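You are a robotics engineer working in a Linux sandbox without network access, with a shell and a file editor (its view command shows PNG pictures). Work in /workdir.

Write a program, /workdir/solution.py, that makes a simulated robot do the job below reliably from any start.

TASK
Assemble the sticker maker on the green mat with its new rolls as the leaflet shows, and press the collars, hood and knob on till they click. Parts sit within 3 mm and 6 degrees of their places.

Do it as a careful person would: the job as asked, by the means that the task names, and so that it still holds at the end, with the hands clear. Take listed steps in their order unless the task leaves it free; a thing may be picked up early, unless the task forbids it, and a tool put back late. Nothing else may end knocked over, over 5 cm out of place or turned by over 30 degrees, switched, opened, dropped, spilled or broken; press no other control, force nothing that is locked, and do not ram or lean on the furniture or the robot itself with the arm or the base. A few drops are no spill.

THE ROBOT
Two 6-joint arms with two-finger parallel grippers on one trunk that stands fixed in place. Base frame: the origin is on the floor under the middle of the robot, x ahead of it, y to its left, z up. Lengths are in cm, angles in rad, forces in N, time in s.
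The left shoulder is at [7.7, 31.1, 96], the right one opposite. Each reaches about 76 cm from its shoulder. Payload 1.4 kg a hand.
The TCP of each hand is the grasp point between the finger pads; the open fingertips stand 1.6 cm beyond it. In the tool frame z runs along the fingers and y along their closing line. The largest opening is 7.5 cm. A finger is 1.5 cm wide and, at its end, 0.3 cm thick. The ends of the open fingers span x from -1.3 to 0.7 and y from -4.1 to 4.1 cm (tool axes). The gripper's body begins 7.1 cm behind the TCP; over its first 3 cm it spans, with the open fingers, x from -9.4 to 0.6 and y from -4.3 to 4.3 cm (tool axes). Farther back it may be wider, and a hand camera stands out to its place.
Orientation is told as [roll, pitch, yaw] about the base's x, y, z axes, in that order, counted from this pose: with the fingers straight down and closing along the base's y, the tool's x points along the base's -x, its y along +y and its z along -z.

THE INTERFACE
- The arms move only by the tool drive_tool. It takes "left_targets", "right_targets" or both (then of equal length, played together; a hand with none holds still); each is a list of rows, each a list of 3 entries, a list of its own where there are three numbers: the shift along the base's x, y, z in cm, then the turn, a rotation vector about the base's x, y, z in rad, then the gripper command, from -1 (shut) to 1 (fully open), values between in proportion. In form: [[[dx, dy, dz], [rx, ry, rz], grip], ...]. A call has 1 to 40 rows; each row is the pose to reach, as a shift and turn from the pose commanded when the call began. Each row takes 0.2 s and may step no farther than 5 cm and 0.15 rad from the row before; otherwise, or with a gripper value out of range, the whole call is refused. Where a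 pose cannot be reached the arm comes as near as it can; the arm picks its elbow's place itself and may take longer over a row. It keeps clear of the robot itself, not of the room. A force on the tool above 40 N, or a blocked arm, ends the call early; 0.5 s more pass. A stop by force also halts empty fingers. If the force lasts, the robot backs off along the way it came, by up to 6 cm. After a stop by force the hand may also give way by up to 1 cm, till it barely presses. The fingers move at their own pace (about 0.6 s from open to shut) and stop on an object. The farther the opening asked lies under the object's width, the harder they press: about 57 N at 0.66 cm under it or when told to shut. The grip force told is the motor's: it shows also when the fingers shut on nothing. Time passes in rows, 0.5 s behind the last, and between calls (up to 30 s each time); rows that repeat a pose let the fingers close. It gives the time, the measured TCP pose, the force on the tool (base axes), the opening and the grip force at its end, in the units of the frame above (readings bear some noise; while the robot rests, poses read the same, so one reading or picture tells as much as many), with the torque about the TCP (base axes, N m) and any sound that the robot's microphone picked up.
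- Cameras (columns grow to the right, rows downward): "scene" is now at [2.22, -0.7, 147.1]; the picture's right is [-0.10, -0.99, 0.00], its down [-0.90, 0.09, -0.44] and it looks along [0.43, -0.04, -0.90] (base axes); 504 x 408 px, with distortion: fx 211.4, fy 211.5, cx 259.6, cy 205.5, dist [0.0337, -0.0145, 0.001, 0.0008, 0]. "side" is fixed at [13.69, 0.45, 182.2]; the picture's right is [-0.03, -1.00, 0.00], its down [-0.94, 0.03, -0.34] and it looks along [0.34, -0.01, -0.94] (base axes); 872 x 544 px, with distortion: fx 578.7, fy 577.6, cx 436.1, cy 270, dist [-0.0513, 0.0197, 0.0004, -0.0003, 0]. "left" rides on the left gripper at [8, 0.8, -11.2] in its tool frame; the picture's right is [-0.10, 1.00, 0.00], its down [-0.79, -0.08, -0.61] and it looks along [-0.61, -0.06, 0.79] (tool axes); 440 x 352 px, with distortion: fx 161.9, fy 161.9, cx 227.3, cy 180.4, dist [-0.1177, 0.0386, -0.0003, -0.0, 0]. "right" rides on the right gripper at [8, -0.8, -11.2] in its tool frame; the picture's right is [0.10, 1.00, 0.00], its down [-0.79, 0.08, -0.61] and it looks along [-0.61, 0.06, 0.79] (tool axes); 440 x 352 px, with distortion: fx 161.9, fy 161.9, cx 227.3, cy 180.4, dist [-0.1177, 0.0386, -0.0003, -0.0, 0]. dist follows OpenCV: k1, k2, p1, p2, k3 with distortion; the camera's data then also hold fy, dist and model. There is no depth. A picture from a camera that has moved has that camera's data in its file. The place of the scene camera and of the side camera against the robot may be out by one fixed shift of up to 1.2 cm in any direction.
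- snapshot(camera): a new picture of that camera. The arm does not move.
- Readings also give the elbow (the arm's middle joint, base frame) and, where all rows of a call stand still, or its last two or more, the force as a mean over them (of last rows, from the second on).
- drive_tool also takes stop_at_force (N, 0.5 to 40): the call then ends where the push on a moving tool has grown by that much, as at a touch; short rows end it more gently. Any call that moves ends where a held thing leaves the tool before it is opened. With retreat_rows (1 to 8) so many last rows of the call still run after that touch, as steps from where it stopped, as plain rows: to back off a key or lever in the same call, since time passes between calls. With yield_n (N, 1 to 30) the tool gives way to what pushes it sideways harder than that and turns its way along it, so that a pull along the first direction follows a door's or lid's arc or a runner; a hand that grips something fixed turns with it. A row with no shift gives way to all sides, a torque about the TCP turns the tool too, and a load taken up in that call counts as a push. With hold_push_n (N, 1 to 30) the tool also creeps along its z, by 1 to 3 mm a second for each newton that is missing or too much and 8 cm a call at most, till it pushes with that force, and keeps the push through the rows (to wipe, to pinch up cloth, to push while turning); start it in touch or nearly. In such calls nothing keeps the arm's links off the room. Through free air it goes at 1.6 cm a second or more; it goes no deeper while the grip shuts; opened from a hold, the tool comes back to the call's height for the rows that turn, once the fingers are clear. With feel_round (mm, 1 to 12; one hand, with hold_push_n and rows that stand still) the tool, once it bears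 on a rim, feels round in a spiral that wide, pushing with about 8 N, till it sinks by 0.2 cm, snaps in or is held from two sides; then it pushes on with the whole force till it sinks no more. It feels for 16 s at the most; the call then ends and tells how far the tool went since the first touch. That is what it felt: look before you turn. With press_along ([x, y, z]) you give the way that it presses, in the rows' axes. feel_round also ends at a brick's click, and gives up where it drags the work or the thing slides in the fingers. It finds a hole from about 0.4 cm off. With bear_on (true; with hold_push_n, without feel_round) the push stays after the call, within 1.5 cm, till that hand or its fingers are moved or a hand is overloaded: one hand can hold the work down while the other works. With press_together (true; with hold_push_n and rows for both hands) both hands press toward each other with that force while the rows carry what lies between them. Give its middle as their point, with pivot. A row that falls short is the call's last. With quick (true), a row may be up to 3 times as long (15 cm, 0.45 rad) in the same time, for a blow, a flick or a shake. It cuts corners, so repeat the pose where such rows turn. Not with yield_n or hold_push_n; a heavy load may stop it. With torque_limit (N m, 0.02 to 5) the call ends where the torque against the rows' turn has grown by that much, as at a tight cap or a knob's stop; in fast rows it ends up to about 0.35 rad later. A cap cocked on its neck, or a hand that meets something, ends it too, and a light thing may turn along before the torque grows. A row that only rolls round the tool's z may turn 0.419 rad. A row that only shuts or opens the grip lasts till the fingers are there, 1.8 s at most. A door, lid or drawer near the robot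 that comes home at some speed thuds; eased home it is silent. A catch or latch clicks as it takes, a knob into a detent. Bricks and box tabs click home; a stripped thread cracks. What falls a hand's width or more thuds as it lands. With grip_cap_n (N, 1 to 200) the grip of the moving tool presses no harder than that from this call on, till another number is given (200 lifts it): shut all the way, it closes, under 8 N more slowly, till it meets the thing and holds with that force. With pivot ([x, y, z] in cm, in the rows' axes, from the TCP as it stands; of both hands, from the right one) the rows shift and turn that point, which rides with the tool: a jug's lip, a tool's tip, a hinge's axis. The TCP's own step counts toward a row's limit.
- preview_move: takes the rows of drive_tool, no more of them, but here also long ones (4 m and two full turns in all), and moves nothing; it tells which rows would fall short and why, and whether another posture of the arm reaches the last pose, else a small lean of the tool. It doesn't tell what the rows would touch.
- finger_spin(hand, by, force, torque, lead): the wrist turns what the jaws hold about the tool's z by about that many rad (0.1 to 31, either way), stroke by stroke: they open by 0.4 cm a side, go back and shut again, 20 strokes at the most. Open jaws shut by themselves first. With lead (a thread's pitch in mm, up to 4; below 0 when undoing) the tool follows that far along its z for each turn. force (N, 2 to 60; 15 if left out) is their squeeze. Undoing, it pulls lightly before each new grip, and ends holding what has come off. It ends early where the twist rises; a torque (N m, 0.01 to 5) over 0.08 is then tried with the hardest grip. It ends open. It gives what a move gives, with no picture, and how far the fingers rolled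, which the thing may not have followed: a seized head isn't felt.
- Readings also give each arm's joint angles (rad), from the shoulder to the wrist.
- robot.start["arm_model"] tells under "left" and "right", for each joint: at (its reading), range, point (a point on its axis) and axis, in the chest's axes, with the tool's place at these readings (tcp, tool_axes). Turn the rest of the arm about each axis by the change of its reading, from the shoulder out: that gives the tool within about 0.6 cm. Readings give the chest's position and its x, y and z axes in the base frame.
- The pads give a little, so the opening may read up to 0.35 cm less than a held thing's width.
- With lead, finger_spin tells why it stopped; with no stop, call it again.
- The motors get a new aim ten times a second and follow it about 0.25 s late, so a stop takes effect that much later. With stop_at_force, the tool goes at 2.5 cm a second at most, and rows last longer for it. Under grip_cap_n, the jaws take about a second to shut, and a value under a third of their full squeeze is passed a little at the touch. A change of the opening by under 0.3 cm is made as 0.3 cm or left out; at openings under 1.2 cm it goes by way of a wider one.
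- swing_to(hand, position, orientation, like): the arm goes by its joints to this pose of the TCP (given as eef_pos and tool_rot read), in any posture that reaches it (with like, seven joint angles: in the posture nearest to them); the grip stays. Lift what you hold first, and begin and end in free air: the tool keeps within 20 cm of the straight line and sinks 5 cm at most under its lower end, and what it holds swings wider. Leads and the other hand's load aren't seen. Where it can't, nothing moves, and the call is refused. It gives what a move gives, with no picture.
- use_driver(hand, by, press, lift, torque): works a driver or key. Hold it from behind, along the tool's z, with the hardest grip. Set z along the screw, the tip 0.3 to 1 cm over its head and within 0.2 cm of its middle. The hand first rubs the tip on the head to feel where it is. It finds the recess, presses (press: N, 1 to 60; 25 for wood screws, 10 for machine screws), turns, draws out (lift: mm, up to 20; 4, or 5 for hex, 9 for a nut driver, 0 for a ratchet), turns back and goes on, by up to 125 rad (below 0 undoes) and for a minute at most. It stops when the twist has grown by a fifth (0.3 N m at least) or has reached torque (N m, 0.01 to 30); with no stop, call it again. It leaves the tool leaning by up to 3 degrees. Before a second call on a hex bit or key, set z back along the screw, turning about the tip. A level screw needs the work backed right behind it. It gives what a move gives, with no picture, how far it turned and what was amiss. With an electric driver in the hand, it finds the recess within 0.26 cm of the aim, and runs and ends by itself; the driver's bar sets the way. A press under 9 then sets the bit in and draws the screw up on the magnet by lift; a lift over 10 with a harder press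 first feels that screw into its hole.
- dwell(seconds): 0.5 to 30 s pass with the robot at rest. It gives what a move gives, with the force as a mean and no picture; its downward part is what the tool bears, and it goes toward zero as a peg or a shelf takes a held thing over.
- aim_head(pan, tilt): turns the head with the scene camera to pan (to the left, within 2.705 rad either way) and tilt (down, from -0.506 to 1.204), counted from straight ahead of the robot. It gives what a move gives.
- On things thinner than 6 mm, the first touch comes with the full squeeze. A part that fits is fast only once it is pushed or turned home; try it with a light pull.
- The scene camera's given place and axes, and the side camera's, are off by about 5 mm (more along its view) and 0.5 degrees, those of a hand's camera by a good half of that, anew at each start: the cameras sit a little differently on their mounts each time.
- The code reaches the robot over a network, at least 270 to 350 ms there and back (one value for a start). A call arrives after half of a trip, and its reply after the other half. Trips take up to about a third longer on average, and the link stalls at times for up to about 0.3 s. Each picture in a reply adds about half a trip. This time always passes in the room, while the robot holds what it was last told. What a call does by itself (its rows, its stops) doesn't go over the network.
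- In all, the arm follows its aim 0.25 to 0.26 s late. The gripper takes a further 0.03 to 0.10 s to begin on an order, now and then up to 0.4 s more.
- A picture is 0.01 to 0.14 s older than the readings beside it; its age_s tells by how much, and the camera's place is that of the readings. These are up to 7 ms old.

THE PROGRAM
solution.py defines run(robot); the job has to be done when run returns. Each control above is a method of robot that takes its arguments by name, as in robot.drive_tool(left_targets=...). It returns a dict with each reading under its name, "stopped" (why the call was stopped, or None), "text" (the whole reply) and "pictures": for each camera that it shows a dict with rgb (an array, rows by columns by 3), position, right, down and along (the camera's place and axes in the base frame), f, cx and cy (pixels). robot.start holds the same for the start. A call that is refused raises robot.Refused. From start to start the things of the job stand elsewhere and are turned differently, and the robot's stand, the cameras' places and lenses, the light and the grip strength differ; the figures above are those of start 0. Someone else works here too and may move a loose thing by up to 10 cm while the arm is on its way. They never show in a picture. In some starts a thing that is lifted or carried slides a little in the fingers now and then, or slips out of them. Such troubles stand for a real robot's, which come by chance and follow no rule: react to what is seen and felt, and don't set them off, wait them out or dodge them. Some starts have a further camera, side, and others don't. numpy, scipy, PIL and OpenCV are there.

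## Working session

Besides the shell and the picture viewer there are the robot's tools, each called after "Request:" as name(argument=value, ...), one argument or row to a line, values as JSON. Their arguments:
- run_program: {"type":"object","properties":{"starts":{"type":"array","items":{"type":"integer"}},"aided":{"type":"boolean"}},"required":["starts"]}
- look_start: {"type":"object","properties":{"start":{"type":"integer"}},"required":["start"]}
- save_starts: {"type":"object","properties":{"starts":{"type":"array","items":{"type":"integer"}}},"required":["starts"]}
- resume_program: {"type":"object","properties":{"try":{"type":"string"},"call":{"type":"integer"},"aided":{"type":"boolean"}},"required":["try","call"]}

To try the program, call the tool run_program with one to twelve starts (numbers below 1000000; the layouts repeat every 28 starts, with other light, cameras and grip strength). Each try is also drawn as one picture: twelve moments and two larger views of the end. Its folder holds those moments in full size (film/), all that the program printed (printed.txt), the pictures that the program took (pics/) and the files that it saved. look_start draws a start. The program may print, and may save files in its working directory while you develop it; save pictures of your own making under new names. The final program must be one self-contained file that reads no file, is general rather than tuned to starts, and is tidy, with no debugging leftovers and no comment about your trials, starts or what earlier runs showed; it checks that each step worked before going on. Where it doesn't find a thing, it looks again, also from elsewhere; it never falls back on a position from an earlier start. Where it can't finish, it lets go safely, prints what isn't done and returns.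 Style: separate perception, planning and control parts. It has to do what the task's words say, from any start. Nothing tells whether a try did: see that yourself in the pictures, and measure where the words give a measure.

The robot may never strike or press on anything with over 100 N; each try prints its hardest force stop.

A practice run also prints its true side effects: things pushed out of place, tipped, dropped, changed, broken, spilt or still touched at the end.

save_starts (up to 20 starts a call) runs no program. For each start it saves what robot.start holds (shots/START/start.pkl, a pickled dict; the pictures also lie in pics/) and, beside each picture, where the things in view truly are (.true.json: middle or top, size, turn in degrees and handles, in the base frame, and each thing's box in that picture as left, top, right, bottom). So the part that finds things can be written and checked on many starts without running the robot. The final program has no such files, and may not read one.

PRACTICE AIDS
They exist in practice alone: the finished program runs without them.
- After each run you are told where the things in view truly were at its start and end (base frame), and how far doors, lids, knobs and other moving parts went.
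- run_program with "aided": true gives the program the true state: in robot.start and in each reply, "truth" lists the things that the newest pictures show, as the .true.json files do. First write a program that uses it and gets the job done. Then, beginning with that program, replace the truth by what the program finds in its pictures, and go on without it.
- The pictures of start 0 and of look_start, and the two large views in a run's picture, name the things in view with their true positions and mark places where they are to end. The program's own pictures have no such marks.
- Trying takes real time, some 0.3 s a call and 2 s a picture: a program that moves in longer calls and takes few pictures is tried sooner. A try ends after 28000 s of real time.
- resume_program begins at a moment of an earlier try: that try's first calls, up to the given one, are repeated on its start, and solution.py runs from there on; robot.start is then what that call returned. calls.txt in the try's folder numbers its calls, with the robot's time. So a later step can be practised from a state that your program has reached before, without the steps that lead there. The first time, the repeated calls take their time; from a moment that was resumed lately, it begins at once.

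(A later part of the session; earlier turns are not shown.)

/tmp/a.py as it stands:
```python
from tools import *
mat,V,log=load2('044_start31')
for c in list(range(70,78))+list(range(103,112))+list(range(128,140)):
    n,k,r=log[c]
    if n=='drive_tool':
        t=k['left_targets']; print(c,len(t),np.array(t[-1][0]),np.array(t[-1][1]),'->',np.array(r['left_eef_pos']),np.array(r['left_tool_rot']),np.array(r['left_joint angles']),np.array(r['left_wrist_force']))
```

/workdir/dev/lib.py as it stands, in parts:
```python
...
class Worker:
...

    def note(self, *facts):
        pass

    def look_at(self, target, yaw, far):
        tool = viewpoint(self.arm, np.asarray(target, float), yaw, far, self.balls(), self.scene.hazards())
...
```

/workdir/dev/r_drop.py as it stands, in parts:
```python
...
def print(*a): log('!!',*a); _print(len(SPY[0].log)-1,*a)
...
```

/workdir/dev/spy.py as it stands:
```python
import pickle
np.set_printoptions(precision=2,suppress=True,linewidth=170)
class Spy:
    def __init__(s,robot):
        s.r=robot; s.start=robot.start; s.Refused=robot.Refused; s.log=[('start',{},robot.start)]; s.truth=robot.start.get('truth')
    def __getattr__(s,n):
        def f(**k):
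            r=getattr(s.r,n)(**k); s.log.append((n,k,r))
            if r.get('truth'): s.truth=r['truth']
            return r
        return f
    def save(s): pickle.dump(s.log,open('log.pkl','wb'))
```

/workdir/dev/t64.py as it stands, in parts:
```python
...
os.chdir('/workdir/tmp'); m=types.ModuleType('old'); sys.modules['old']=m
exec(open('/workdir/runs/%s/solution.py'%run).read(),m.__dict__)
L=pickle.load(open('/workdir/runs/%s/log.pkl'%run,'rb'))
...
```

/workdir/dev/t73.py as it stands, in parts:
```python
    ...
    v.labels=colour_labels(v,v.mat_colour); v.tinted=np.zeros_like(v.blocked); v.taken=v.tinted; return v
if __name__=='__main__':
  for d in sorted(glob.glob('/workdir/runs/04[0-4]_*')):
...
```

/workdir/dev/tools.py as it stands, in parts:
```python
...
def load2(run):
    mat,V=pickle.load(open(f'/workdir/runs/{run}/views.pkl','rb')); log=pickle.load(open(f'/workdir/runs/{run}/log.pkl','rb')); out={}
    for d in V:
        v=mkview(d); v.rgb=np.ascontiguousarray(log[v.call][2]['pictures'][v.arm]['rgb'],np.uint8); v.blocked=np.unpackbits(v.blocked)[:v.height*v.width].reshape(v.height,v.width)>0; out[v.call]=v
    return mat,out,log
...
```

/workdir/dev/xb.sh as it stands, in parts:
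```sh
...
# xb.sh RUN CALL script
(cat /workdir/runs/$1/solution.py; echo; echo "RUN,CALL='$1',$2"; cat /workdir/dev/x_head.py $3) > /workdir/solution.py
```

```bash
cd /workdir; cat src/50_planning.py
```

```text
# =============================================================================================
# Planning: how to hold a part, and by which stations it gets to its seat
# =============================================================================================

# The seat is in the base's frame. At entry above it the part meets its pin, and above clear it
# is free of its neighbours too.
Step = namedtuple('Step', 'kind seat entry clear clicks')
STEPS = ([Step('roller', flat_pose(p.x, p.y, PLATE_TOP), 3.35, 3.8, False) for p in ROLLER_PINS]
         + [Step('guide', flat_pose(SLOT.x, SLOT.y, PLATE_TOP), 1.08, 1.08, False),
            Step('spool', flat_pose(SPOOL_PIN.x, SPOOL_PIN.y, PLATE_TOP), 2.55, 2.65, False)]
         + [Step(kind, flat_pose(s.x, s.y, PLATE_TOP), 3.85, 3.85, False)
            for kind, s in zip(('adhesive roll', 'backing roll'), SPINDLES)]
         + [Step('collar', flat_pose(s.x, s.y, s.high), .85, .85, True) for s in SPINDLES]
         + [Step('hood', flat_pose(0, 0, PLATE_TOP), .7, 1.3, True),
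            Step('knob', flat_pose(SPOOL_PIN.x, SPOOL_PIN.y, PLATE_TOP + SPOOL_STUB.low), 1., 1., True)])

CLICKING = {step.kind for step in STEPS if step.clicks}

# A place to grip. The point lies by depth beyond the TCP, the fingertips stay above the floor,
# and the yaws (degrees) turn the closing line away from the part's y axis.
Handle = namedtuple('Handle', 'point yaws width depth floor cost')
ROLL_HANDLES = [Handle((0, 0, 2.6), [0], 5., .5, .3, 0)]
HANDLES = {
    'roller': [Handle((0, 0, 2.7), [0], 2., .6, .3, 0), Handle((0, 0, 3.1), [0], 2., 1.1, .3, .4),
               Handle((0, 0, 2.3), [0], 2., 1.1, .3, .6), Handle((0, 0, 1.1), [0], 2., 1.1, .3, 1.)],
    'guide': [Handle((0, 0, 2.9), [90, 270], 3.4, .6, .3, 0), Handle((0, 0, 3.1), [0, 180], .38, .9, .3, 1.5)],
    'spool': [Handle((0, 0, 4.55), [0], 4.2, .6, .3, 0), Handle((0, 0, 2.6), [0], 2.38, .9, .6, 1.),
              Handle((0, 0, .15), [0], 4.2, 1., -1., 3.)],
    'adhesive roll': ROLL_HANDLES,
    'backing roll': ROLL_HANDLES,
    'collar': [Handle((0, 0, .7), [0], 2.36, 1.15, .27, 0)],
    'hood': [Handle((0, 0, 6.3), [90, 270], 3.86, .9, 5.6, 0), Handle((0, 0, 6.3), [0, 180], 1.26, .9, 5.6, .3)],
    'knob': [Handle((0, 0, 1.1), [0], 3.32, .9, .35, 0), Handle((0, 0, 1.4), [0], 3.32, 1.15, .35, .6),
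             Handle((0, 0, 1.45), [0], 3.32, 1.35, .35, 2.)],
    'base': [Handle((1.2, 0, 2.3), [0, 180], 2.68, 1., 1.4, 0),
             *[Handle((p.x, p.y, 2.6), range(0, 360, 30), .58, .9, 1.4, 1.) for p in ROLLER_PINS],
             *[Handle((s.x, s.y, 3.2), range(0, 360, 30), 1.2, .5, 1.4, 2.5) for s in SPINDLES]],
}
CAMERA_CORNERS = ((7.65, -12.05), (8.9, -11.05), (8.7, -13.45), (10., -12.45))
FINGER_GAP = .65
LEG_COST, MOST_LEGS = 4., 5
MOST_LEAN = np.radians(64)

Hold = namedtuple('Hold', 'frame width cost')
Leg = namedtuple('Leg', 'arm hold take put last cost')


@lru_cache(None)
def gripper_balls(opening, side):
    """The gripper as rows of x, y, z and radius, in the tool's frame."""
    balls = []
    for z in (1.5, 1.1, .7, .3, -.2, -.8, -1.4, -2.2, -3.1, -4., -4.9, -6.3):
        low, high, thick = (np.interp(-z, -FINGER_SECTIONS[:, 0], column) for column in FINGER_SECTIONS[:, 1:].T)
        radius = min(thick / 2, .45)
        layers = np.linspace(radius, thick - radius, int(np.ceil(thick / .9)))
        xs = np.linspace(low + radius, high - radius, int((high - low) / max(.35, 2.2 * radius)) + 2)
        balls += [(x, sign * (opening / 2 + y), z, radius) for x in xs for y in layers for sign in (-1, 1)]
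    balls += [(x, y, -7.6, 1.3) for x in np.linspace(-8.5, 0, 5) for y in np.linspace(-3.4, 3.4, 4)]
    balls += [(-4.4, 0, z, 3.5) for z in (-11, -14, -17)]
    balls += [(x, .1 * x * side, -11.6, 1.2) for x in (1, 3, 5, 7)] + [(8.8, .8 * side, -12.2, 1.4)]
    balls += [(x, .8 * side + y, z, .65) for x, z in CAMERA_CORNERS for y in (-1.1, 1.1)]
    return np.array(balls)


def part_balls(kind, frame):
    """A part as balls, in the frame that its pose is given in."""
    step = 1.5 if kind in LARGE else 1.
    points = apply(frame, volume_points(SHAPES[kind], step))
    return np.c_[points, np.zeros(len(points))]


def clearance(tools, balls, obstacles):
    """The least gap, up to 3 cm, between the balls and the obstacles for each pose of the tool."""
    return (distance(apply(tools, balls[:, :3]), obstacles, 3. + balls[:, 3]) - balls[:, 3]).min(-1)


def flat_holds():
    """Holds for the guide as it lies flat: a corner of each fingertip takes an edge, just above the ground."""
    plate, holds = SHAPES['guide'][0], []
    lying = pose(about(0, np.pi / 2), plate.half_y * UP)
    reach, low, high, _ = FINGER_SECTIONS[0]
    for yaw, pitch in product((-np.pi / 2, np.pi / 2), np.radians(np.arange(-30, 53, 4))):
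        turn = tool_turn(yaw, pitch)
        corner = turn @ [np.interp(pitch, (-.1, .1), (low, high)), 0, reach]
        frame = inverse(lying) @ pose(turn, [0, -2.4, .13] - corner)
        holds.append(Hold(frame, 2 * plate.half_x, 2.))
    return holds


@lru_cache(None)
def holds_for(kind, finely):
    """The poses of the tool in the part's frame in which nothing but the pads touch it."""
    pitches = np.r_[-135:160:2] if finely else np.r_[-35:66:5, -135:-40:10, 75:160:10]
    if kind in LARGE:
        pitches = np.r_[-10:56:8]
    holds = []
    for handle, pitch in product(HANDLES[kind], np.radians(pitches)):
        tips = handle.floor + (1.6 - handle.depth) * np.cos(pitch) + .6 * abs(np.sin(pitch))
        point = np.r_[handle.point[:2], max(handle.point[2], tips)]
        for turn in tool_turn(np.radians(handle.yaws), pitch):
            frame = pose(turn, point - handle.depth * turn[:, 2])
            openings = handle.width + np.array([.4, .9, 2 * FINGER_GAP])
            if all(clearance(frame, gripper_balls(o, 0), [(SHAPES[kind], np.eye(4))]) > .12 for o in openings):
                holds.append(Hold(frame, handle.width, handle.cost + 12 * max(pitch - .67, 0) * (kind in LARGE)))
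    return holds + flat_holds() * (kind == 'guide')


def posture_costs(arm, tools, pressing):
    """How awkward each tool pose is for the arm; infinite where it cannot be had.

    A stretched arm is unsteady, and a wrist that stands far beside the fingers cannot press hard.
    """
    lean, slant = np.arccos(np.clip(-tools[..., 2, 2], -1, 1)), abs(tools[..., 2, 1])
    costs = np.full(lean.shape, np.inf)
    sane = (lean < MOST_LEAN) & (slant < .37)
    q = arm.model.joints(tools[sane])
    margin = np.minimum(arm.model.margin(tools[sane]), arm.model.margin(shifted(tools[sane], 5 * UP)) + .03)
    strain = 2.5 * np.exp(-np.maximum(margin, 0) / .07) + 20 * np.maximum(.8 - q[:, 2], 0) ** 2
    if pressing:
        strain += .8 * np.maximum(wrist_lever(q, arm.side) - 6, 0)
    costs[sane] = np.where(margin > .025, 1.5 * lean[sane] ** 2 + 12 * slant[sane] ** 2 + .1 * q[:, 5] ** 2 + strain, np.inf)
    for tool in arm.shunned:
        unlike = 3 - (tools[..., :3, :3] * tool[:3, :3]).sum((-1, -2))
        costs += 2 * np.exp(-unlike / .15) * (length(tools[..., :2, 3] - tool[:2, 3]) < 4)
    return costs


def crowding_costs(tools, frames, kind, width, side, obstacles):
    """How near the hand comes to things as it goes straight down to a part at frames and shuts."""
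    lifts = shifted(tools[:, None], np.outer([0, .8, 2., 3.5, 5.], UP))
    wide = gripper_balls(width + 2 * FINGER_GAP, side)
    gaps = np.minimum(clearance(lifts, wide, obstacles), clearance(lifts, gripper_balls(width, side), obstacles))
    own = clearance(inverse(frames)[:, None] @ lifts, wide, [(SHAPES[kind], np.eye(4))]).min(1)
    costs = 4 * np.exp(-np.maximum(gaps[:, 1:].min(1), 0) / .3)
    return np.where((gaps.min(1) > .08) & (own > .15), costs, np.inf)


class Station:
    """A place where a part is taken or put, in any of several poses, and what each hold costs there.

    The costs leave out crowding until they are checked.
    """

    def __init__(self, kind, frames, arms, holds, obstacles, extra=0., weight=1., pressing=False):
        self.kind, self.frames, self.arms, self.holds, self.obstacles = kind, frames, arms, holds, obstacles
        tools = frames @ np.array([hold.frame for hold in holds])[:, None]
        self.each = np.array([weight * posture_costs(arm, tools, pressing) + extra for arm in arms])
        self.costs = self.each.min(-1)
        self.checked = np.zeros(self.costs.shape, bool)

    def check(self, choice):
        """Makes the cost of one arm and hold exact; tells whether it already was."""
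        if self.checked[choice]:
            return True
        costs, hold = self.each[choice], self.holds[choice[1]]
        tried = np.flatnonzero(np.isfinite(costs))
        costs[tried] += crowding_costs(self.frames[tried] @ hold.frame, self.frames[tried], self.kind,
                                       hold.width, self.arms[choice[0]].side, self.obstacles)
        self.costs[choice], self.checked[choice] = costs.min(), True
        return False

    def best_frame(self, choice):
        return self.frames[np.argmin(self.each[choice])]


def cheapest_route(takes, puts, allowed):
    """The first leg of the cheapest way from takes[0] to puts[0]; the other stations are relays."""
    arms, holds = takes[0].arms, takes[0].holds
    hold_costs = np.array([hold.cost for hold in holds]) + LEG_COST
    take, put = (np.array([station.costs for station in stations]) for stations in (takes, puts))
    legs = (take[:, None] + put + hold_costs).min((2, 3)) + np.where(allowed, 0, np.inf)
    while True:
        to_go, route = [legs[:, 0]], [0]
        for _ in range(MOST_LEGS - 1):
            to_go.append((legs + np.r_[0, to_go[-1][1:]]).min(1))
        if not np.isfinite(to_go[-1][0]):
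            return None
        for rest in to_go[-2::-1] + [np.full(len(puts), np.inf)]:
            route.append(int(np.argmin(legs[route[-1]] + np.r_[0, rest[1:]])))
            if route[-1] == 0:
                break
        choices = [np.unravel_index(np.argmin(take[i] + put[j] + hold_costs), take.shape[1:])
                   for i, j in zip(route[:-1], route[1:])]
        exact = True
        for i, j, choice in zip(route[:-1], route[1:], choices):
            if not (takes[i].check(choice) and puts[j].check(choice)):
                exact, take[i], put[j] = False, takes[i].costs, puts[j].costs
                legs[i] = (take[i] + put + hold_costs).min((1, 2)) + np.where(allowed[i], 0, np.inf)
                legs[:, j] = (take + put[j] + hold_costs).min((1, 2)) + np.where(allowed[:, j], 0, np.inf)
                break
        if exact:
            first = choices[0]
            return Leg(arms[first[0]], holds[first[1]], takes[0].best_frame(first),
                       puts[route[1]].best_frame(first), route[1] == 0, to_go[-1][0])


def free_poses(kind, turns, things, count, apart, near):
    """Roomy poses on the mat for a part, some way apart, with what each costs."""
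    spots = np.mgrid[-12:13:2, -28:29:2].reshape(2, -1).T.astype(float)
    frames = rested(kind, np.repeat(turns, len(spots), 0), np.tile(spots, (len(turns), 1)), [])
    points = apply(frames, volume_points(SHAPES[kind][:1 if kind in LARGE else 3], 2.5))
    room = distance(points, things, 6.).min(1)
    rim = (MAT_HALF - abs(points[..., :2])).min((1, 2))
    middles = apply(frames, middle_of(kind))[:, :2]
    costs = np.where((room > 1.2) & (rim > (0 if kind in LARGE else 2)),
                     1.5 * np.exp(-room / 2) + .015 * length(middles - near[:2]), np.inf)
    chosen = []
    for k in np.argsort(costs)[:np.isfinite(costs).sum()]:
        rivals = [j for j in chosen if j // len(spots) == k // len(spots)]
        if len(rivals) < count and all(length(middles[k] - middles[j]) >= apart for j in rivals):
            chosen.append(k)
    return frames[chosen], costs[chosen]


def leaning_poses(kind, frames):
    """An upright round part may be let go leaning, by up to half of what would topple it."""
    if kind not in ROUND or not is_upright(frames[0]):
        return frames, np.zeros(len(frames))
    rim = np.array([SHAPES[kind][0].radius, 0, 0])
    angles = np.array([0, .1, .2, .35, .5, .6])
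    angles = angles[angles < .52 * np.arctan2(rim[0], middle_of(kind)[2])]
    leans = pose(about(1, angles), rim - about(1, angles) @ rim)
    return (frames @ leans[:, None]).reshape(-1, 4, 4), np.repeat(1.5 * np.arange(len(angles)), len(frames))


def relay_poses(scene, part, near, standing):
    """Where a part may be set down on the way, with costs: upright, and also lying if it does not stand yet.

    The thin guide falls over easily, so it is rather laid flat.
    """
    things, turns = scene.things(part) + scene.furniture, about(2, np.radians(np.arange(0, 360, 30)))
    if part.kind in LARGE:
        return free_poses(part.kind, turns, things, 3, 8., near)
    if part.kind == 'guide':
        frames, costs = free_poses(part.kind, np.r_[turns[:6], turns @ about(0, np.pi / 2)], things, 3, 8., near)
        return frames, costs + 12 * frames[:, 2, 2]
    frames, costs = free_poses(part.kind, np.eye(3)[None], things, 24, 5.5, near)
    if not standing:
        turns = about(2, np.radians(np.arange(0, 360, 45))) @ about(0, np.pi / 2)
        lying, lying_costs = free_poses(part.kind, turns, things, 5, 9., near)
        frames, costs = np.r_[frames, lying], np.r_[costs, lying_costs]
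    return frames, costs


def plan_leg(scene, part, goals, arms, goal_costs=0.):
    """The next carry that brings a part toward one of the goal poses, or None."""
    legs = (plan_with(holds_for(part.kind, finely), scene, part, goals, arms, goal_costs) for finely in (False, True))
    return next(filter(None, legs), None)


def plan_with(holds, scene, part, goals, arms, goal_costs):
    kind, obstacles = part.kind, scene.obstacles(part)
    takes = [Station(kind, lookalikes(kind, part.frame), arms, holds, obstacles)]
    puts = [Station(kind, goals, arms, holds, obstacles, goal_costs, 1.3, kind in CLICKING)]
    ready = [is_upright(part.frame) or kind not in ROUND]
    direct = cheapest_route(takes, puts, np.array([ready]))
    if direct and direct.cost < 2 * LEG_COST + 1 or kind == 'base':
        return direct
    near = (part.frame[:3, 3] + goals[0, :3, 3]) / 2
    for frame, cost in zip(*relay_poses(scene, part, near, tilt_of(part.frame) < 1)):
        frames = lookalikes(kind, frame)
        takes.append(Station(kind, frames, arms, holds, obstacles))
        frames, extra = leaning_poses(kind, frames)
        puts.append(Station(kind, frames, arms, holds, obstacles, extra + cost))
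        ready.append(is_upright(frame) or kind not in ROUND)
    allowed = np.ones((len(takes), len(puts)), bool)
    allowed[:, 0] = ready
    return cheapest_route(takes, puts, allowed)


def plan_held(scene, part, goals, arm, hold, goal_costs=0.):
    """The best of the goal poses for a part that is already in the hand, or None."""
    station = Station(part.kind, goals, [arm], [hold], scene.obstacles(part), goal_costs)
    station.check((0, 0))
    return station.best_frame((0, 0)) if np.isfinite(station.costs[0, 0]) else None


def reach_to(points, arms):
    """How far the points lie out from the nearer shoulder."""
    return np.min([length(points[..., :2] - arm.shoulder[:2]) for arm in arms], 0)


def ways_to_take(scene, part, arms):
    """The easiest poses of the tool, each with its balls, in which a part could be taken but for the base."""
    holds, ways = holds_for(part.kind, True), []
    station = Station(part.kind, lookalikes(part.kind, part.frame), arms, holds, scene.obstacles(part, scene.base))
    for choice in sorted(np.ndindex(station.costs.shape), key=station.costs.__getitem__):
        if len(ways) < 30 and np.isfinite(station.costs[choice]):
            station.check(choice)
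            arm, hold = arms[choice[0]], holds[choice[1]]
            if np.isfinite(station.costs[choice]):
                ways.append((station.best_frame(choice) @ hold.frame, gripper_balls(hold.width + 2 * FINGER_GAP, arm.side)))
    return ways


def base_goals(scene, arms):
    """Poses, with costs, to which the base is worth moving.

    It is, if it overhangs the mat, lies far off, or bars the low way to a part beyond it.
    """
    pins = np.array([step.seat[:3, 3] for step in STEPS])
    far_parts = [part for part in scene.parts[1:] if part.frame is not None and reach_to(part.frame[:3, 3], arms) > 60]
    approaches = [ways_to_take(scene, part, arms) for part in far_parts]

    def strain(frames):
        points = apply(frames, pins)[..., :2]
        overhang = (abs(points) - MAT_HALF + 1.5).max((-1, -2))
        barred = sum(np.max([clearance(inverse(frames) @ tool, balls, [(SHAPES['base'], np.eye(4))])
                             for tool, balls in ways], 0) < .6 for ways in approaches if ways)
        return .4 * np.maximum(reach_to(points, arms).max(-1) - 57, 0) + 8 * (overhang > 0) + 8 * barred

    here = scene.base.frame
    turns = about(2, yaw_of(here) + np.radians([0, -15, 15]))
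    frames, costs = free_poses('base', turns, scene.things(scene.base) + scene.furniture, 99, 0., here[:3, 3])
    costs = strain(frames) + costs + .05 * length(frames[:, :2, 3] - here[:2, 3]) + abs(wrapped(yaw_of(frames) - yaw_of(here)))
    worthwhile = [k for k in np.argsort(costs)[:20] if costs[k] < strain(here) - .5]
    return frames[worthwhile], costs[worthwhile]


# ---- Free moves and viewpoints ----

def raised(tool, balls, obstacles, least):
    """The pose straight above, by least or more, at which the hand is well clear of everything."""
    tools = shifted(tool, np.outer(least + np.arange(0, 12, .5), UP))
    return tools[np.argmax(np.r_[clearance(tools[:-1], balls, obstacles) > 1.3, True])]


def lifted(arm, tool, level):
    """The pose raised to a level, and moved along the arm's reach as far as its joints need."""
    inward = unit((arm.shoulder - tool[:3, 3]) * [1, 1, 0])
    rise = max(level - tool[2, 3], 0)
    ways = np.array(sorted(range(-6, 16), key=abs)) * min(rise / 6, 1)
    tools = shifted(tool, rise * UP + np.outer(ways, inward))
    return tools[np.argmax(np.minimum(arm.model.margin(tools), .12))]


def safe_route(arm, goal, balls, obstacles, lowest):
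    """Poses by which the hand goes up, over everything at the least height that will do, and down."""
    best, start = None, arm.pose
    spare = np.maximum(1.8 - clearance(np.array([start, goal]), balls, obstacles), 0)
    for level in lowest + np.arange(0, 20, 1.5):
        route = np.array([start, lifted(arm, start, level), lifted(arm, goal, level), goal])
        q = within_limits(arm.model.joints(route))
        room = min(clearance(arm.model.rough_pose(np.linspace(*q[k:k + 2], count)), balls, obstacles).min() + more
                   for k, count, more in ((0, 5, spare[0] + .2), (1, 30, 0), (2, 5, spare[1] + .2)))
        if best is None or room > best[0]:
            best = room, route[1:]
        if room > 1.8:
            break
    return best[1]


def viewpoint(arm, target, yaw, far, balls, obstacles):
    """A pose from which the hand's camera sees the target past the fingertips and the trunk, or None."""
    sight = unit(np.array([-.3, 0, 1.]))
    for pitch in np.radians(sorted(range(-24, 50, 4), key=abs)):
        turn = tool_turn(yaw, pitch)
        tools = pose(turn, target - (arm.mount[:3, 3] + np.outer(far + np.arange(20), sight)) @ turn.T)
        tools = tools[(tools[:, 2, 3] > (13 if far > 20 else 9)) & (clearance(tools, balls, obstacles) > 2.5)]
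        if len(tools) and arm.model.margin(tools[0]) > .1 and not covered(
                target[None], apply(tools[0], arm.mount[:3, 3]), [([TRUNK], arm.model.from_base)], -2.5)[0]:
            return tools[0]
    return None
```

```bash
cd /workdir/dev; cp /tmp/a.py ta.py; python ta.py; grep short ../runs/044_start31/log.txt | wc -l; sed -n 100,150p ../src/10_geometry.py; python - <<'EOF'
from tools import *
mat,V,log=load2('044_start31')
for c in (86,88,96,111): print([l[:400] for l in log[c][2]['text'].split('\n') if 'reach' in l])
EOF
```

```text
71 3 [ 0.24 -0.16 -0.74] [ 0.   -0.    0.01] -> [62.2  21.33 77.33] [ 0.04 -0.35 -0.1 ] [0.17 1.34 0.   0.5  0.96 1.63 0.06] [1.5 0.7 0.4]
72 4 [ 0.11 -0.06 -1.22] [ 0. -0.  0.] -> [62.47 21.27 76.25] [ 0.04 -0.36 -0.09] [0.17 1.33 0.   0.56 0.89 1.63 0.07] [-3.7  1.3  0. ]
73 3 [-0.11  0.   -0.1 ] [ 0.    0.01 -0.  ] -> [62.44 21.24 75.69] [ 0.04 -0.35 -0.1 ] [0.17 1.38 0.   0.47 0.94 1.63 0.07] [ 4.  -0.6 -0.3]
74 3 [-0.09  0.02  0.3 ] [ 0. -0. -0.] -> [62.39 21.27 75.73] [ 0.04 -0.36 -0.1 ] [0.17 1.34 0.   0.56 0.89 1.63 0.07] [-2.9  0.7 -0.3]
76 3 [ 0.15 -0.09  0.23] [ 0. -0. -0.] -> [62.17 21.24 76.13] [ 0.04 -0.35 -0.1 ] [0.17 1.33 0.   0.57 0.9  1.64 0.07] [-2.6  1.2  0.1]
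77 3 [ 0.48 -0.15 -0.08] [-0.   -0.01 -0.  ] -> [61.21 21.36 73.92] [ 0.04 -0.28 -0.1 ] [0.17 1.46 0.   0.37 1.03 1.63 0.07] [ 1.5 -0.7  0.2]
103 5 [-1.4   0.14 -1.79] [0.01 0.06 0.  ] -> [62.91 21.21 76.64] [ 0.04 -0.37 -0.1 ] [0.17 1.38 0.   0.44 0.96 1.64 0.06] [0.6 1.3 6.4]
105 3 [ 0.36 -0.13 -0.1 ] [-0.   -0.01 -0.  ] -> [61.97 21.16 74.1 ] [ 0.05 -0.31 -0.11] [0.17 1.47 0.   0.35 1.01 1.64 0.06] [2.4 0.4 4.7]
106 5 [ 0.92 -0.15  1.97] [-0.01 -0.05 -0.  ] -> [63.36 21.06 75.53] [ 0.04 -0.38 -0.1 ] [0.17 1.42 0.   0.41 0.94 1.64 0.07] [-0.4 -0.1 -0.4]
110 3 [ 0.11 -0.07  0.37] [ 0.    0.01 -0.  ] -> [62.93 21.07 76.14] [ 0.04 -0.36 -0.1 ] [0.17 1.46 0.   0.29 1.03 1.64 0.06] [0.4 0.2 4.5]
111 3 [ 0.64 -0.12 -0.09] [-0.   -0.01 -0.  ] -> [63.15 21.01 76.57] [ 0.04 -0.37 -0.1 ] [0.17 1.44 0.   0.33 1.01 1.64 0.06] [-0.8  0.2  1. ]
130 3 [ 0.6   0.02 -1.44] [ 0.   -0.01 -0.  ] -> [63.13 21.35 78.52] [-0.19 -0.43 -0.28] [ 0.09  1.31  0.    0.53  0.91  1.3  -0.18] [ 2.6 -0.4 -0.9]
132 4 [-0.62  0.12 -1.32] [ 0.    0.02 -0.  ] -> [62.55 21.53 76.81] [-0.2  -0.41 -0.28] [ 0.08  1.31  0.    0.6   0.86  1.3  -0.19] [-1.   0.1  0.1]
133 4 [-0.06 -0.06 -0.89] [ 0.  0. -0.] -> [62.72 21.37 76.2 ] [-0.2  -0.41 -0.29] [ 0.09  1.33  0.    0.57  0.87  1.3  -0.19] [ 4.2 -0.3 -0.6]
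134 3 [-0.16  0.07 -0.2 ] [0. 0. 0.] -> [62.35 21.49 75.67] [-0.2  -0.41 -0.29] [ 0.09  1.31  0.    0.64  0.83  1.3  -0.19] [-1.3 -0.3  0.6]
135 3 [ 0.1  -0.02  0.17] [ 0. -0.  0.] -> [62.84 21.56 76.24] [-0.2  -0.42 -0.28] [ 0.08  1.33  0.    0.57  0.86  1.3  -0.19] [ 0.2 -0.7 -0.6]
137 3 [-0.5  -0.12 -0.32] [-0.  0.  0.] -> [62.34 21.45 75.69] [-0.2  -0.42 -0.29] [ 0.09  1.28  0.    0.7   0.78  1.3  -0.19] [-4.3  1.2 -0.3]
139 3 [-0.11 -0.08  0.15] [0. 0. 0.] -> [62.32 21.38 75.89] [-0.2  -0.42 -0.28] [ 0.09  1.28  0.    0.69  0.8   1.3  -0.18] [-0.8  0.4  0.6]
49
JOINT_LOW = np.array([-2.583, -1.536, 0.24, -1.536, 0.035, -2.059])
JOINT_HIGH = np.array([3.019, 2.059, 3.054, 1.536, 3.107, 2.059])
SHOULDER_OUT, UPPER_ARM, WRIST_DROP = 2., 26.4, 7.4
FOREARM = np.array([24.5, 0., 6.])
WRIST_TO_TCP = np.array([-4.4, 0., -16.63])
TRUNK_FRONT, TRUNK_TOP = 15.9, 85.5  # the edge of the plate that carries the arms


def shoulder(side):
    return np.array([6., 30. * side, 96.])


def forward(q, side):
    """The tool's pose for six joint angles (or a stack of them)."""
    q = np.moveaxis(np.asarray(q, float), -1, 0)
    turn = about(2, -side * q[0])
    place = shoulder(side) + turn[..., 0] * SHOULDER_OUT
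    turn = turn @ about(1, q[1])
    place = place + turn[..., 2] * UPPER_ARM
    turn = turn @ about(1, q[2] - np.pi / 2)
    place = place + turn @ FOREARM
    turn = turn @ about(1, q[3] - np.pi / 2)
    place = place - turn[..., 2] * WRIST_DROP
    turn = turn @ about(0, side * (q[4] - np.pi / 2)) @ about(2, side * q[5])
    return pose(turn @ FINGERS_DOWN, place + turn @ WRIST_TO_TCP)


def joints_for(tool, side):
    """Joint angles for a tool pose (or a stack); out of reach, the elbow is beyond its limit."""
    turn = tool[..., :3, :3] @ FINGERS_DOWN
    wrist = tool[..., :3, 3] - turn @ WRIST_TO_TCP - shoulder(side)
    bearing = np.arctan2(wrist[..., 1], wrist[..., 0])
    local = about(2, -bearing) @ turn
    lean = np.arctan2(local[..., 0, 2], local[..., 2, 2])
    swing = -np.arcsin(np.clip(local[..., 1, 2], -1, 1))
    spin = np.arctan2(local[..., 1, 0], local[..., 1, 1])
    out = np.hypot(wrist[..., 0], wrist[..., 1]) - SHOULDER_OUT + WRIST_DROP * np.sin(lean)
    up = wrist[..., 2] + WRIST_DROP * np.cos(lean)
    fore = length(FOREARM)
    cosine = (out ** 2 + up ** 2 - UPPER_ARM ** 2 - fore ** 2) / (2 * UPPER_ARM * fore)
    bend = np.arccos(np.clip(cosine, -1, 1))
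    lift = np.arctan2(out, up) - np.arctan2(fore * np.sin(bend), UPPER_ARM + fore * np.cos(bend))
    elbow = bend + np.arctan2(FOREARM[2], FOREARM[0])
    return np.stack([-side * bearing, lift, elbow - np.maximum(cosine - 1, 0),
                     lean - lift - elbow + np.pi, side * swing + np.pi / 2, side * spin], -1)


def joint_margin(q):
    """How far the joints are from their limits; a nearly straight elbow counts for less."""
    room = np.minimum(q - JOINT_LOW, JOINT_HIGH - q)
    room[..., 2] *= 0.3
["left hand out of reach, approached as far as the arm can: row 1 (row 1: the arm can't take that pose from this posture; short by 0.6 cm and 0.017 rad)"]
['left hand out of reach, approached as far as the arm can: row 1 (row 1: the arm is stretched; short by 0.8 cm and 0.017 rad)']
['left hand out of reach, approached as far as the arm can: row 1 (row 1: the arm is stretched; short by 0.7 cm and 0.017 rad)']
["left hand out of reach, approached as far as the arm can: row 1 (row 1: the arm can't take that pose from this posture; short by 0.7 cm and 0.017 rad)"]
```

```bash
cd /workdir/dev; cat > build.py <<'EOF'
import glob,sys,os,re
def text(upto=None):
    return ''.join(open(f).read() for f in sorted(glob.glob('/workdir/src/[0-9]*.py')))
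def final(t):
    t=t.replace('    def note(self, *facts):\n        pass\n\n','')
    t=re.sub(r'(?m)^ *self\.note\(.*\n','',t)
    assert 'note(' not in t
    compile(t,'solution.py','exec')
    return t.rstrip()+'\n'
if __name__=='__main__':
    t=text(); open('/workdir/dev/lib.py','w').write(t)
    if len(sys.argv)>1 and sys.argv[1]=='final': open('/workdir/solution.py','w').write(final(t))
    elif len(sys.argv)>1: open('/workdir/solution.py','w').write(t+'\n'+open('/workdir/dev/spy.py').read()+'\n'+open(sys.argv[1]).read())
    print(len(t.split('\n')),'lines')
EOF
python build.py final; python build.py r_full.py
```

```text
2315 lines
2315 lines
```

Request:
run_program(
  starts=[38,39,40,41,42,43,44,45,46,47],
  aided=true,
)

```text
start 38: the program ran to its end; ended at 1058 s after 574 calls; force stops 0; side effects: none; picture: runs/045_start38/film.png
truly, at the start (base frame, cm): sticker maker base middle [58.0, -8.1, 77.8], turned 100.0 degrees; adhesive roll middle [45.4, 24.0, 76.8], turned 179.0 degrees; pinch roller middle [39.9, 23.2, 76.8], turned 39.0 degrees; backing paper roll middle [56.9, 24.6, 76.8], turned -77.0 degrees; pinch roller middle [50.1, 16.8, 76.8], turned 123.0 degrees; take-up spool middle [37.1, 3.0, 78.2], turned 44.0 degrees; exit guide middle [39.4, -14.3, 76.9], turned -90.0 degrees; retaining collar middle [59.7, 15.7, 75.4], turned 11.0 degrees; retaining collar middle [43.5, 14.3, 75.4], turned -76.0 degrees; clear hood middle [57.3, -33.1, 78.5], turned 115.0 degrees; winding knob middle [36.5, -30.6, 75.8], turned -109.0 degrees; green project board middle [49.8, -8.3, 74.9], turned -90.0 degrees
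truly, at the end (base frame, cm): sticker maker base middle [53.6, -8.0, 77.8], turned 100.0 degrees; adhesive roll middle [51.2, -13.5, 77.8], turned 172.0 degrees; pinch roller middle [54.5, -6.7, 77.8], turned -1.0 degrees; backing paper roll middle [57.7, -12.5, 77.8], turned -95.0 degrees; pinch roller middle [52.4, -7.1, 77.8], turned 133.0 degrees; take-up spool middle [49.3, -3.2, 79.2], turned 4.0 degrees; exit guide middle [54.2, -2.3, 77.9], turned -81.0 degrees; retaining collar middle [57.7, -12.5, 80.3], turned -8.0 degrees; retaining collar middle [51.2, -13.6, 80.3], turned -84.0 degrees; clear hood middle [53.6, -8.1, 79.6], turned 100.0 degrees; winding knob middle [49.3, -3.2, 82.3], turned -74.0 degrees
271 Note: the base is not where it was.
346 The backing roll has slid in the fingers.
347 Note: the backing roll does not go onto its place.
354 The backing roll has slid in the fingers.
574 LEFT []

start 39: the program ran to its end; ended at 615 s after 341 calls; force stops 0; side effects: none; picture: runs/045_start39/film.png
truly, at the start (base frame, cm): sticker maker base middle [43.7, 4.6, 77.8], turned -90.0 degrees; adhesive roll middle [55.9, 31.1, 76.8], turned -30.0 degrees; pinch roller middle [35.0, 36.5, 76.8], turned 179.0 degrees; backing paper roll middle [24.7, 33.4, 76.8], turned 93.0 degrees; pinch roller middle [42.8, 29.6, 76.8], turned 131.0 degrees; take-up spool middle [25.6, -8.1, 78.2], turned -14.0 degrees; exit guide middle [29.8, -1.5, 76.9], turned -90.0 degrees; retaining collar middle [32.3, 24.7, 75.4], turned 76.0 degrees; retaining collar middle [34.2, 18.4, 75.4], turned 119.0 degrees; clear hood middle [46.4, -17.5, 78.5], turned -90.0 degrees; winding knob middle [33.0, -7.4, 75.8], turned 52.0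 degrees; green project board middle [40.2, 4.6, 74.9], turned -90.0 degrees
truly, at the end (base frame, cm): sticker maker base middle [43.7, 4.6, 77.8], turned -90.0 degrees; adhesive roll middle [47.0, 9.6, 77.8], turned -73.0 degrees; pinch roller middle [42.6, 3.4, 77.8], turned 168.0 degrees; backing paper roll middle [40.3, 9.6, 77.8], turned 79.0 degrees; pinch roller middle [44.8, 3.4, 77.8], turned 100.0 degrees; take-up spool middle [47.2, -0.9, 79.2], turned 6.0 degrees; exit guide middle [42.1, -1.0, 77.9], turned -89.0 degrees; retaining collar middle [40.4, 9.6, 80.3], turned 54.0 degrees; retaining collar middle [47.0, 9.6, 80.3], turned 118.0 degrees; clear hood middle [43.7, 4.6, 79.6], turned -90.0 degrees; winding knob middle [47.2, -0.9, 82.3], turned 40.0 degrees
341 LEFT []

start 40: the program ran to its end; ended at 720 s after 386 calls; force stops 0; side effects: none; picture: runs/045_start40/film.png
truly, at the start (base frame, cm): sticker maker base middle [43.5, -2.0, 77.8], turned -90.0 degrees; adhesive roll middle [30.8, 21.9, 76.8], turned -153.0 degrees; pinch roller middle [36.9, 12.4, 76.8], turned 127.0 degrees; backing paper roll middle [44.2, 11.9, 76.8], turned -64.0 degrees; pinch roller middle [25.4, -3.8, 76.8], turned 76.0 degrees; take-up spool middle [54.3, 4.5, 78.2], turned 165.0 degrees; exit guide middle [29.5, -8.0, 76.9], turned -90.0 degrees; retaining collar middle [29.6, 2.9, 75.4], turned -174.0 degrees; retaining collar middle [49.1, 27.5, 75.4], turned 117.0 degrees; clear hood middle [44.0, -22.3, 78.5], turned 6.0 degrees; winding knob middle [23.4, 7.5, 75.6], turned 107.0 degrees; green project board middle [40.0, -2.0, 74.9], turned -90.0 degrees; sticker maker leaflet middle [71.6, 1.1, 87.3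], turned -96.0 degrees
truly, at the end (base frame, cm): sticker maker base middle [43.5, -2.1, 77.8], turned -90.0 degrees; adhesive roll middle [46.8, 3.0, 77.8], turned -171.0 degrees; pinch roller middle [42.4, -3.2, 77.8], turned 161.0 degrees; backing paper roll middle [40.2, 3.0, 77.8], turned -45.0 degrees; pinch roller middle [44.6, -3.2, 77.8], turned 41.0 degrees; take-up spool middle [46.9, -7.6, 79.2], turned 155.0 degrees; exit guide middle [41.9, -7.7, 77.9], turned -91.0 degrees; retaining collar middle [40.2, 3.0, 80.3], turned -165.0 degrees; retaining collar middle [46.8, 3.0, 80.3], turned 78.0 degrees; clear hood middle [43.5, -2.0, 79.6], turned -90.0 degrees; winding knob middle [46.9, -7.6, 82.3], turned 8.0 degrees
386 LEFT []

start 41: the program ran to its end; ended at 1009 s after 507 calls; force stops 0; side effects: none; picture: runs/045_start41/film.png
truly, at the start (base frame, cm): sticker maker base middle [54.0, -1.7, 77.8], turned 110.0 degrees; adhesive roll middle [43.0, 32.0, 76.6], turned 84.0 degrees; pinch roller middle [54.6, 26.7, 76.8], turned 146.0 degrees; backing paper roll middle [46.0, 15.3, 76.8], turned -2.0 degrees; pinch roller middle [31.6, -12.2, 76.8], turned 109.0 degrees; take-up spool middle [29.6, 14.2, 78.2], turned 51.0 degrees; exit guide middle [34.5, -8.0, 76.9], turned -90.0 degrees; retaining collar middle [60.1, 19.9, 75.4], turned -82.0 degrees; retaining collar middle [51.3, 21.2, 75.4], turned -28.0 degrees; clear hood middle [49.4, -28.2, 78.5], turned 80.0 degrees; winding knob middle [28.3, -18.1, 75.5], turned -37.0 degrees; green project board middle [45.0, -2.0, 74.9], turned -90.0 degrees
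truly, at the end (base frame, cm): sticker maker base middle [49.1, -2.1, 77.8], turned 110.0 degrees; adhesive roll middle [47.7, -8.0, 77.8], turned -65.0 degrees; pinch roller middle [49.7, -0.7, 77.8], turned 170.0 degrees; backing paper roll middle [53.9, -5.7, 77.8], turned -32.0 degrees; pinch roller middle [47.7, -1.4, 77.8], turned 101.0 degrees; take-up spool middle [44.0, 1.9, 79.2], turned 49.0 degrees; exit guide middle [48.7, 3.7, 77.9], turned -70.0 degrees; retaining collar middle [53.9, -5.7, 80.3], turned -114.0 degrees; retaining collar middle [47.7, -8.0, 80.3], turned -83.0 degrees; clear hood middle [49.1, -2.1, 79.6], turned 110.0 degrees; winding knob middle [44.0, 1.9, 82.3], turned 129.0 degrees
101 Note: the hand does not get to the knob.
107 Note: the left hand does not get where it should.
119 Note: the hand does not get to the knob.
134 Note: the hand does not get to the knob.
139 Note: the left hand does not get where it should.
149 Note: the hand does not get to the knob.
157 Note: the hand does not get to the knob.
279 The adhesive roll is no longer where it was.
507 LEFT []

start 42: the program ran to its end; ended at 625 s after 341 calls; force stops 0; side effects: none; picture: runs/045_start42/film.png
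truly, at the start (base frame, cm): sticker maker base middle [47.3, -14.0, 77.8], turned -89.0 degrees; adhesive roll middle [45.2, 15.1, 76.8], turned -11.0 degrees; pinch roller middle [33.4, -12.0, 76.8], turned -2.0 degrees; backing paper roll middle [53.3, 8.9, 76.8], turned 27.0 degrees; pinch roller middle [38.4, 16.2, 76.8], turned -152.0 degrees; take-up spool middle [28.4, -21.8, 78.2], turned 77.0 degrees; exit guide middle [33.5, -20.3, 76.9], turned -89.0 degrees; retaining collar middle [52.2, 17.1, 75.4], turned 77.0 degrees; retaining collar middle [32.1, -15.5, 75.4], turned 2.0 degrees; clear hood middle [53.0, -32.8, 78.5], turned -9.0 degrees; winding knob middle [28.2, -28.6, 75.8], turned 90.0 degrees; green project board middle [43.8, -14.1, 74.9], turned -89.0 degrees
truly, at the end (base frame, cm): sticker maker base middle [47.2, -14.0, 77.8], turned -88.0 degrees; adhesive roll middle [50.5, -8.9, 77.8], turned -25.0 degrees; pinch roller middle [48.4, -15.2, 77.8], turned -22.0 degrees; backing paper roll middle [43.8, -9.0, 77.8], turned -48.0 degrees; pinch roller middle [46.3, -15.2, 77.8], turned 161.0 degrees; take-up spool middle [50.8, -19.4, 79.2], turned 42.0 degrees; exit guide middle [45.8, -19.6, 77.9], turned -88.0 degrees; retaining collar middle [43.8, -9.0, 80.3], turned 42.0 degrees; retaining collar middle [50.4, -8.9, 80.3], turned -44.0 degrees; clear hood middle [47.3, -14.0, 79.6], turned -89.0 degrees; winding knob middle [50.8, -19.4, 82.3], turned 70.0 degrees
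184 Note: the left hand was stopped (stopped in row 6 (left hand): the held thing left the tool; the commanded pose is now the measured one).
184 Note: the backing roll slipped out of the fingers.
341 LEFT []

start 43: the program ran to its end; ended at 1001 s after 541 calls; force stops 0; side effects: none; picture: runs/045_start43/film.png
truly, at the start (base frame, cm): sticker maker base middle [48.6, 3.4, 77.8], turned -91.0 degrees; adhesive roll middle [62.6, 26.0, 76.6], turned -61.0 degrees; pinch roller middle [63.6, 11.4, 75.0], turned -102.0 degrees; backing paper roll middle [62.1, 1.7, 76.6], turned -25.0 degrees; pinch roller middle [38.9, 13.9, 76.8], turned -123.0 degrees; take-up spool middle [34.6, 29.5, 78.2], turned 86.0 degrees; exit guide middle [34.5, -2.3, 76.9], turned -91.0 degrees; retaining collar middle [28.7, 14.7, 75.0], turned -140.0 degrees; retaining collar middle [34.0, 14.8, 75.4], turned 105.0 degrees; clear hood middle [56.3, -18.0, 78.5], turned -100.0 degrees; winding knob middle [35.0, -23.7, 75.8], turned 41.0 degrees; green project board middle [45.2, 3.5, 74.9], turned -91.0 degrees
truly, at the end (base frame, cm): sticker maker base middle [48.5, 3.4, 77.8], turned -91.0 degrees; adhesive roll middle [51.9, 8.4, 77.8], turned -90.0 degrees; pinch roller middle [49.6, 2.2, 77.8], turned 113.0 degrees; backing paper roll middle [45.2, 8.5, 77.8], turned -84.0 degrees; pinch roller middle [47.5, 2.2, 77.8], turned -95.0 degrees; take-up spool middle [51.8, -2.1, 79.2], turned 85.0 degrees; exit guide middle [46.9, -2.2, 77.9], turned -91.0 degrees; retaining collar middle [51.9, 8.4, 80.3], turned 142.0 degrees; retaining collar middle [45.3, 8.5, 80.3], turned 104.0 degrees; clear hood middle [48.5, 3.4, 79.6],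 turned -91.0 degrees; winding knob middle [51.8, -2.1, 82.3], turned 54.0 degrees
153 Note: there is no room to take the collar as it lies.
179 Note: the right hand was stopped (stopped in row 25 (right hand): the held thing left the tool; the commanded pose is now the measured one).
179 Note: the collar slipped out of the fingers.
541 LEFT []

start 44: the program ran to its end; ended at 691 s after 382 calls; force stops 0; side effects: none; picture: runs/045_start44/film.png
truly, at the start (base frame, cm): sticker maker base middle [48.5, -12.0, 77.8], turned -90.0 degrees; adhesive roll middle [48.7, 8.6, 76.8], turned 140.0 degrees; pinch roller middle [58.9, -2.2, 76.8], turned 32.0 degrees; backing paper roll middle [62.4, 6.4, 76.5], turned -124.0 degrees; pinch roller middle [55.3, 10.6, 76.8], turned -101.0 degrees; take-up spool middle [29.1, -36.7, 78.2], turned 12.0 degrees; exit guide middle [34.5, -18.0, 76.9], turned -90.0 degrees; retaining collar middle [39.2, 14.6, 75.4], turned -118.0 degrees; retaining collar middle [42.8, 18.9, 75.4], turned -2.0 degrees; clear hood middle [51.1, -37.1, 78.5], turned -143.0 degrees; winding knob middle [29.8, -23.7, 75.8], turned -54.0 degrees; green project board middle [45.0, -12.0, 74.9], turned -90.0 degrees
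truly, at the end (base frame, cm): sticker maker base middle [48.4, -12.0, 77.8], turned -90.0 degrees; adhesive roll middle [51.8, -7.1, 77.8], turned 134.0 degrees; pinch roller middle [49.6, -13.2, 77.8], turned 23.0 degrees; backing paper roll middle [45.2, -7.0, 77.8], turned -137.0 degrees; pinch roller middle [47.4, -13.2, 77.8], turned -145.0 degrees; take-up spool middle [51.9, -17.5, 79.2], turned 13.0 degrees; exit guide middle [46.9, -17.7, 77.9], turned -90.0 degrees; retaining collar middle [51.8, -7.0, 80.3], turned -150.0 degrees; retaining collar middle [45.2, -7.0, 80.3], turned -23.0 degrees; clear hood middle [48.5, -12.0, 79.6], turned -90.0 degrees; winding knob middle [51.9, -17.5, 82.3], turned -96.0 degrees
344 Note: the knob is not where it was.
382 LEFT []

start 45: the program ran to its end; ended at 1190 s after 566 calls; force stops 0; side effects: none; picture: runs/045_start45/film.png
truly, at the start (base frame, cm): sticker maker base middle [42.9, 0.3, 77.8], turned 93.0 degrees; adhesive roll middle [30.4, 13.9, 76.8], turned -152.0 degrees; pinch roller middle [21.5, 3.2, 75.0], turned -89.0 degrees; backing paper roll middle [45.5, 29.8, 76.8], turned 99.0 degrees; pinch roller middle [24.6, 10.3, 76.8], turned 1.0 degrees; take-up spool middle [61.5, 22.5, 76.1], turned -93.0 degrees; exit guide middle [29.5, -3.0, 76.9], turned -90.0 degrees; retaining collar middle [56.4, 32.0, 75.2], turned 125.0 degrees; retaining collar middle [39.8, 21.4, 75.4], turned -109.0 degrees; clear hood middle [44.1, -21.5, 78.5], turned -107.0 degrees; winding knob middle [24.2, -16.7, 75.8], turned 111.0 degrees; green project board middle [40.0, 3.0, 74.9], turned -90.0 degrees
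truly, at the end (base frame, cm): sticker maker base middle [42.9, 0.2, 77.8], turned 93.0 degrees; adhesive roll middle [39.9, -5.0, 77.8], turned -173.0 degrees; pinch roller middle [43.9, 1.5, 77.8], turned 114.0 degrees; backing paper roll middle [46.5, -4.5, 77.8], turned 59.0 degrees; pinch roller middle [41.8, 1.3, 77.8], turned -46.0 degrees; take-up spool middle [39.2, 5.5, 79.2], turned -86.0 degrees; exit guide middle [44.2, 5.9, 77.9], turned -86.0 degrees; retaining collar middle [46.5, -4.6, 80.3], turned 100.0 degrees; retaining collar middle [39.9, -5.0, 80.3], turned -146.0 degrees; clear hood middle [42.9, 0.2, 79.6], turned 93.0 degrees; winding knob middle [39.2, 5.5, 82.3], turned 134.0 degrees
51 Note: the roller is not to be seen from here.
57 Note: the roller is not where it was.
77 Note: the roller is not to be seen from here.
88 Note: the roller is not to be seen from here.
solution.py:427: RuntimeWarning: invalid value encountered in divide
  miss = (plane / size * out).sum(1) * focal
solution.py:428: RuntimeWarning: divide by zero encountered in divide
  jac = np.c_[np.cross(out, direction), np.cross(out, plane)] / size * focal
solution.py:428: RuntimeWarning: invalid value encountered in divide
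  jac = np.c_[np.cross(out, direction), np.cross(out, plane)] / size * focal
solution.py:430: RuntimeWarning: invalid value encountered in matmul
  information = jac.T @ (jac * trust[:, None]) + 1e-3 * np.eye(6)
204 The collar is no longer where it was.
204 Note: the collar has been moved.
566 LEFT []

start 46: the program ran to its end; ended at 1057 s after 540 calls; force stops 0; side effects: none; picture: runs/045_start46/film.png
truly, at the start (base frame, cm): sticker maker base middle [53.5, 3.0, 77.8], turned -90.0 degrees; adhesive roll middle [58.0, 28.5, 76.8], turned -90.0 degrees; pinch roller middle [53.0, 25.2, 76.8], turned -117.0 degrees; backing paper roll middle [55.0, 17.8, 76.8], turned -170.0 degrees; pinch roller middle [41.8, 14.4, 76.8], turned 44.0 degrees; take-up spool middle [57.1, 41.6, 76.1], turned -12.0 degrees; exit guide middle [39.5, -3.0, 76.9], turned -90.0 degrees; retaining collar middle [66.4, 24.0, 75.1], turned -54.0 degrees; retaining collar middle [36.4, 28.0, 75.4], turned -145.0 degrees; clear hood middle [55.4, -22.6, 78.5], turned 113.0 degrees; winding knob middle [33.4, 9.6, 75.6], turned -108.0 degrees; green project board middle [50.0, 3.0, 74.9], turned -90.0 degrees
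truly, at the end (base frame, cm): sticker maker base middle [53.3, 2.9, 77.8], turned -90.0 degrees; adhesive roll middle [56.7, 7.9, 77.8], turned -123.0 degrees; pinch roller middle [54.4, 1.7, 77.8], turned -162.0 degrees; backing paper roll middle [50.0, 7.9, 77.8], turned 171.0 degrees; pinch roller middle [52.3, 1.8, 77.8], turned 67.0 degrees; take-up spool middle [56.8, -2.6, 79.2], turned 34.0 degrees; exit guide middle [51.7, -2.7, 77.9], turned -91.0 degrees; retaining collar middle [56.7, 7.9, 80.3], turned -26.0 degrees; retaining collar middle [50.1, 8.0, 80.3], turned -142.0 degrees; clear hood middle [53.3, 3.0, 79.6], turned -91.0 degrees; winding knob middle [56.8, -2.6, 82.3], turned -105.0 degrees
58 The spool has slid in the fingers.
88 Note: the right hand was stopped (stopped in row 7 (right hand): the held thing left the tool; the commanded pose is now the measured one).
88 Note: the spool slipped out of the fingers.
155 Note: the collar is not to be seen from here.
410 Note: the left hand was stopped (stopped in row 7 (left hand): the held thing left the tool; the commanded pose is now the measured one).
410 Note: the collar slipped out of the fingers.
493 The hood has slid in the fingers.
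540 LEFT []

start 47: the program ran to its end; ended at 765 s after 418 calls; force stops 0; side effects: none; picture: runs/045_start47/film.png
truly, at the start (base frame, cm): sticker maker base middle [61.8, -3.6, 77.8], turned 34.0 degrees; adhesive roll middle [62.3, 29.2, 76.6], turned -49.0 degrees; pinch roller middle [38.1, 7.4, 76.8], turned -90.0 degrees; backing paper roll middle [43.4, 24.2, 76.8], turned -97.0 degrees; pinch roller middle [66.2, 20.6, 76.8], turned 48.0 degrees; take-up spool middle [56.5, 20.4, 78.2], turned -132.0 degrees; exit guide middle [43.3, -10.9, 76.9], turned -90.0 degrees; retaining collar middle [49.0, 25.8, 75.4], turned 85.0 degrees; retaining collar middle [56.9, 14.5, 75.4], turned 2.0 degrees; clear hood middle [57.8, -27.4, 78.5], turned -15.0 degrees; winding knob middle [39.0, -10.9, 75.8], turned -153.0 degrees; green project board middle [53.8, -4.9, 74.9], turned -90.0 degrees
truly, at the end (base frame, cm): sticker maker base middle [51.5, 0.9, 77.8], turned 49.0 degrees; adhesive roll middle [45.7, -0.7, 77.8], turned -46.0 degrees; pinch roller middle [51.5, 2.4, 77.8], turned -81.0 degrees; backing paper roll middle [50.6, -5.1, 77.8], turned -125.0 degrees; pinch roller middle [53.0, 1.1, 77.8], turned 18.0 degrees; take-up spool middle [52.5, 7.2, 79.2], turned -174.0 degrees; exit guide middle [56.3, 4.0, 77.9], turned -131.0 degrees; retaining collar middle [45.6, -0.7, 80.3], turned 45.0 degrees; retaining collar middle [50.6, -5.1, 80.3], turned -38.0 degrees; clear hood middle [51.4, 0.9, 79.6], turned 49.0 degrees; winding knob middle [52.5, 7.2, 82.3], turned -131.0 degrees
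346 The collar has slid in the fingers.
418 LEFT []
```

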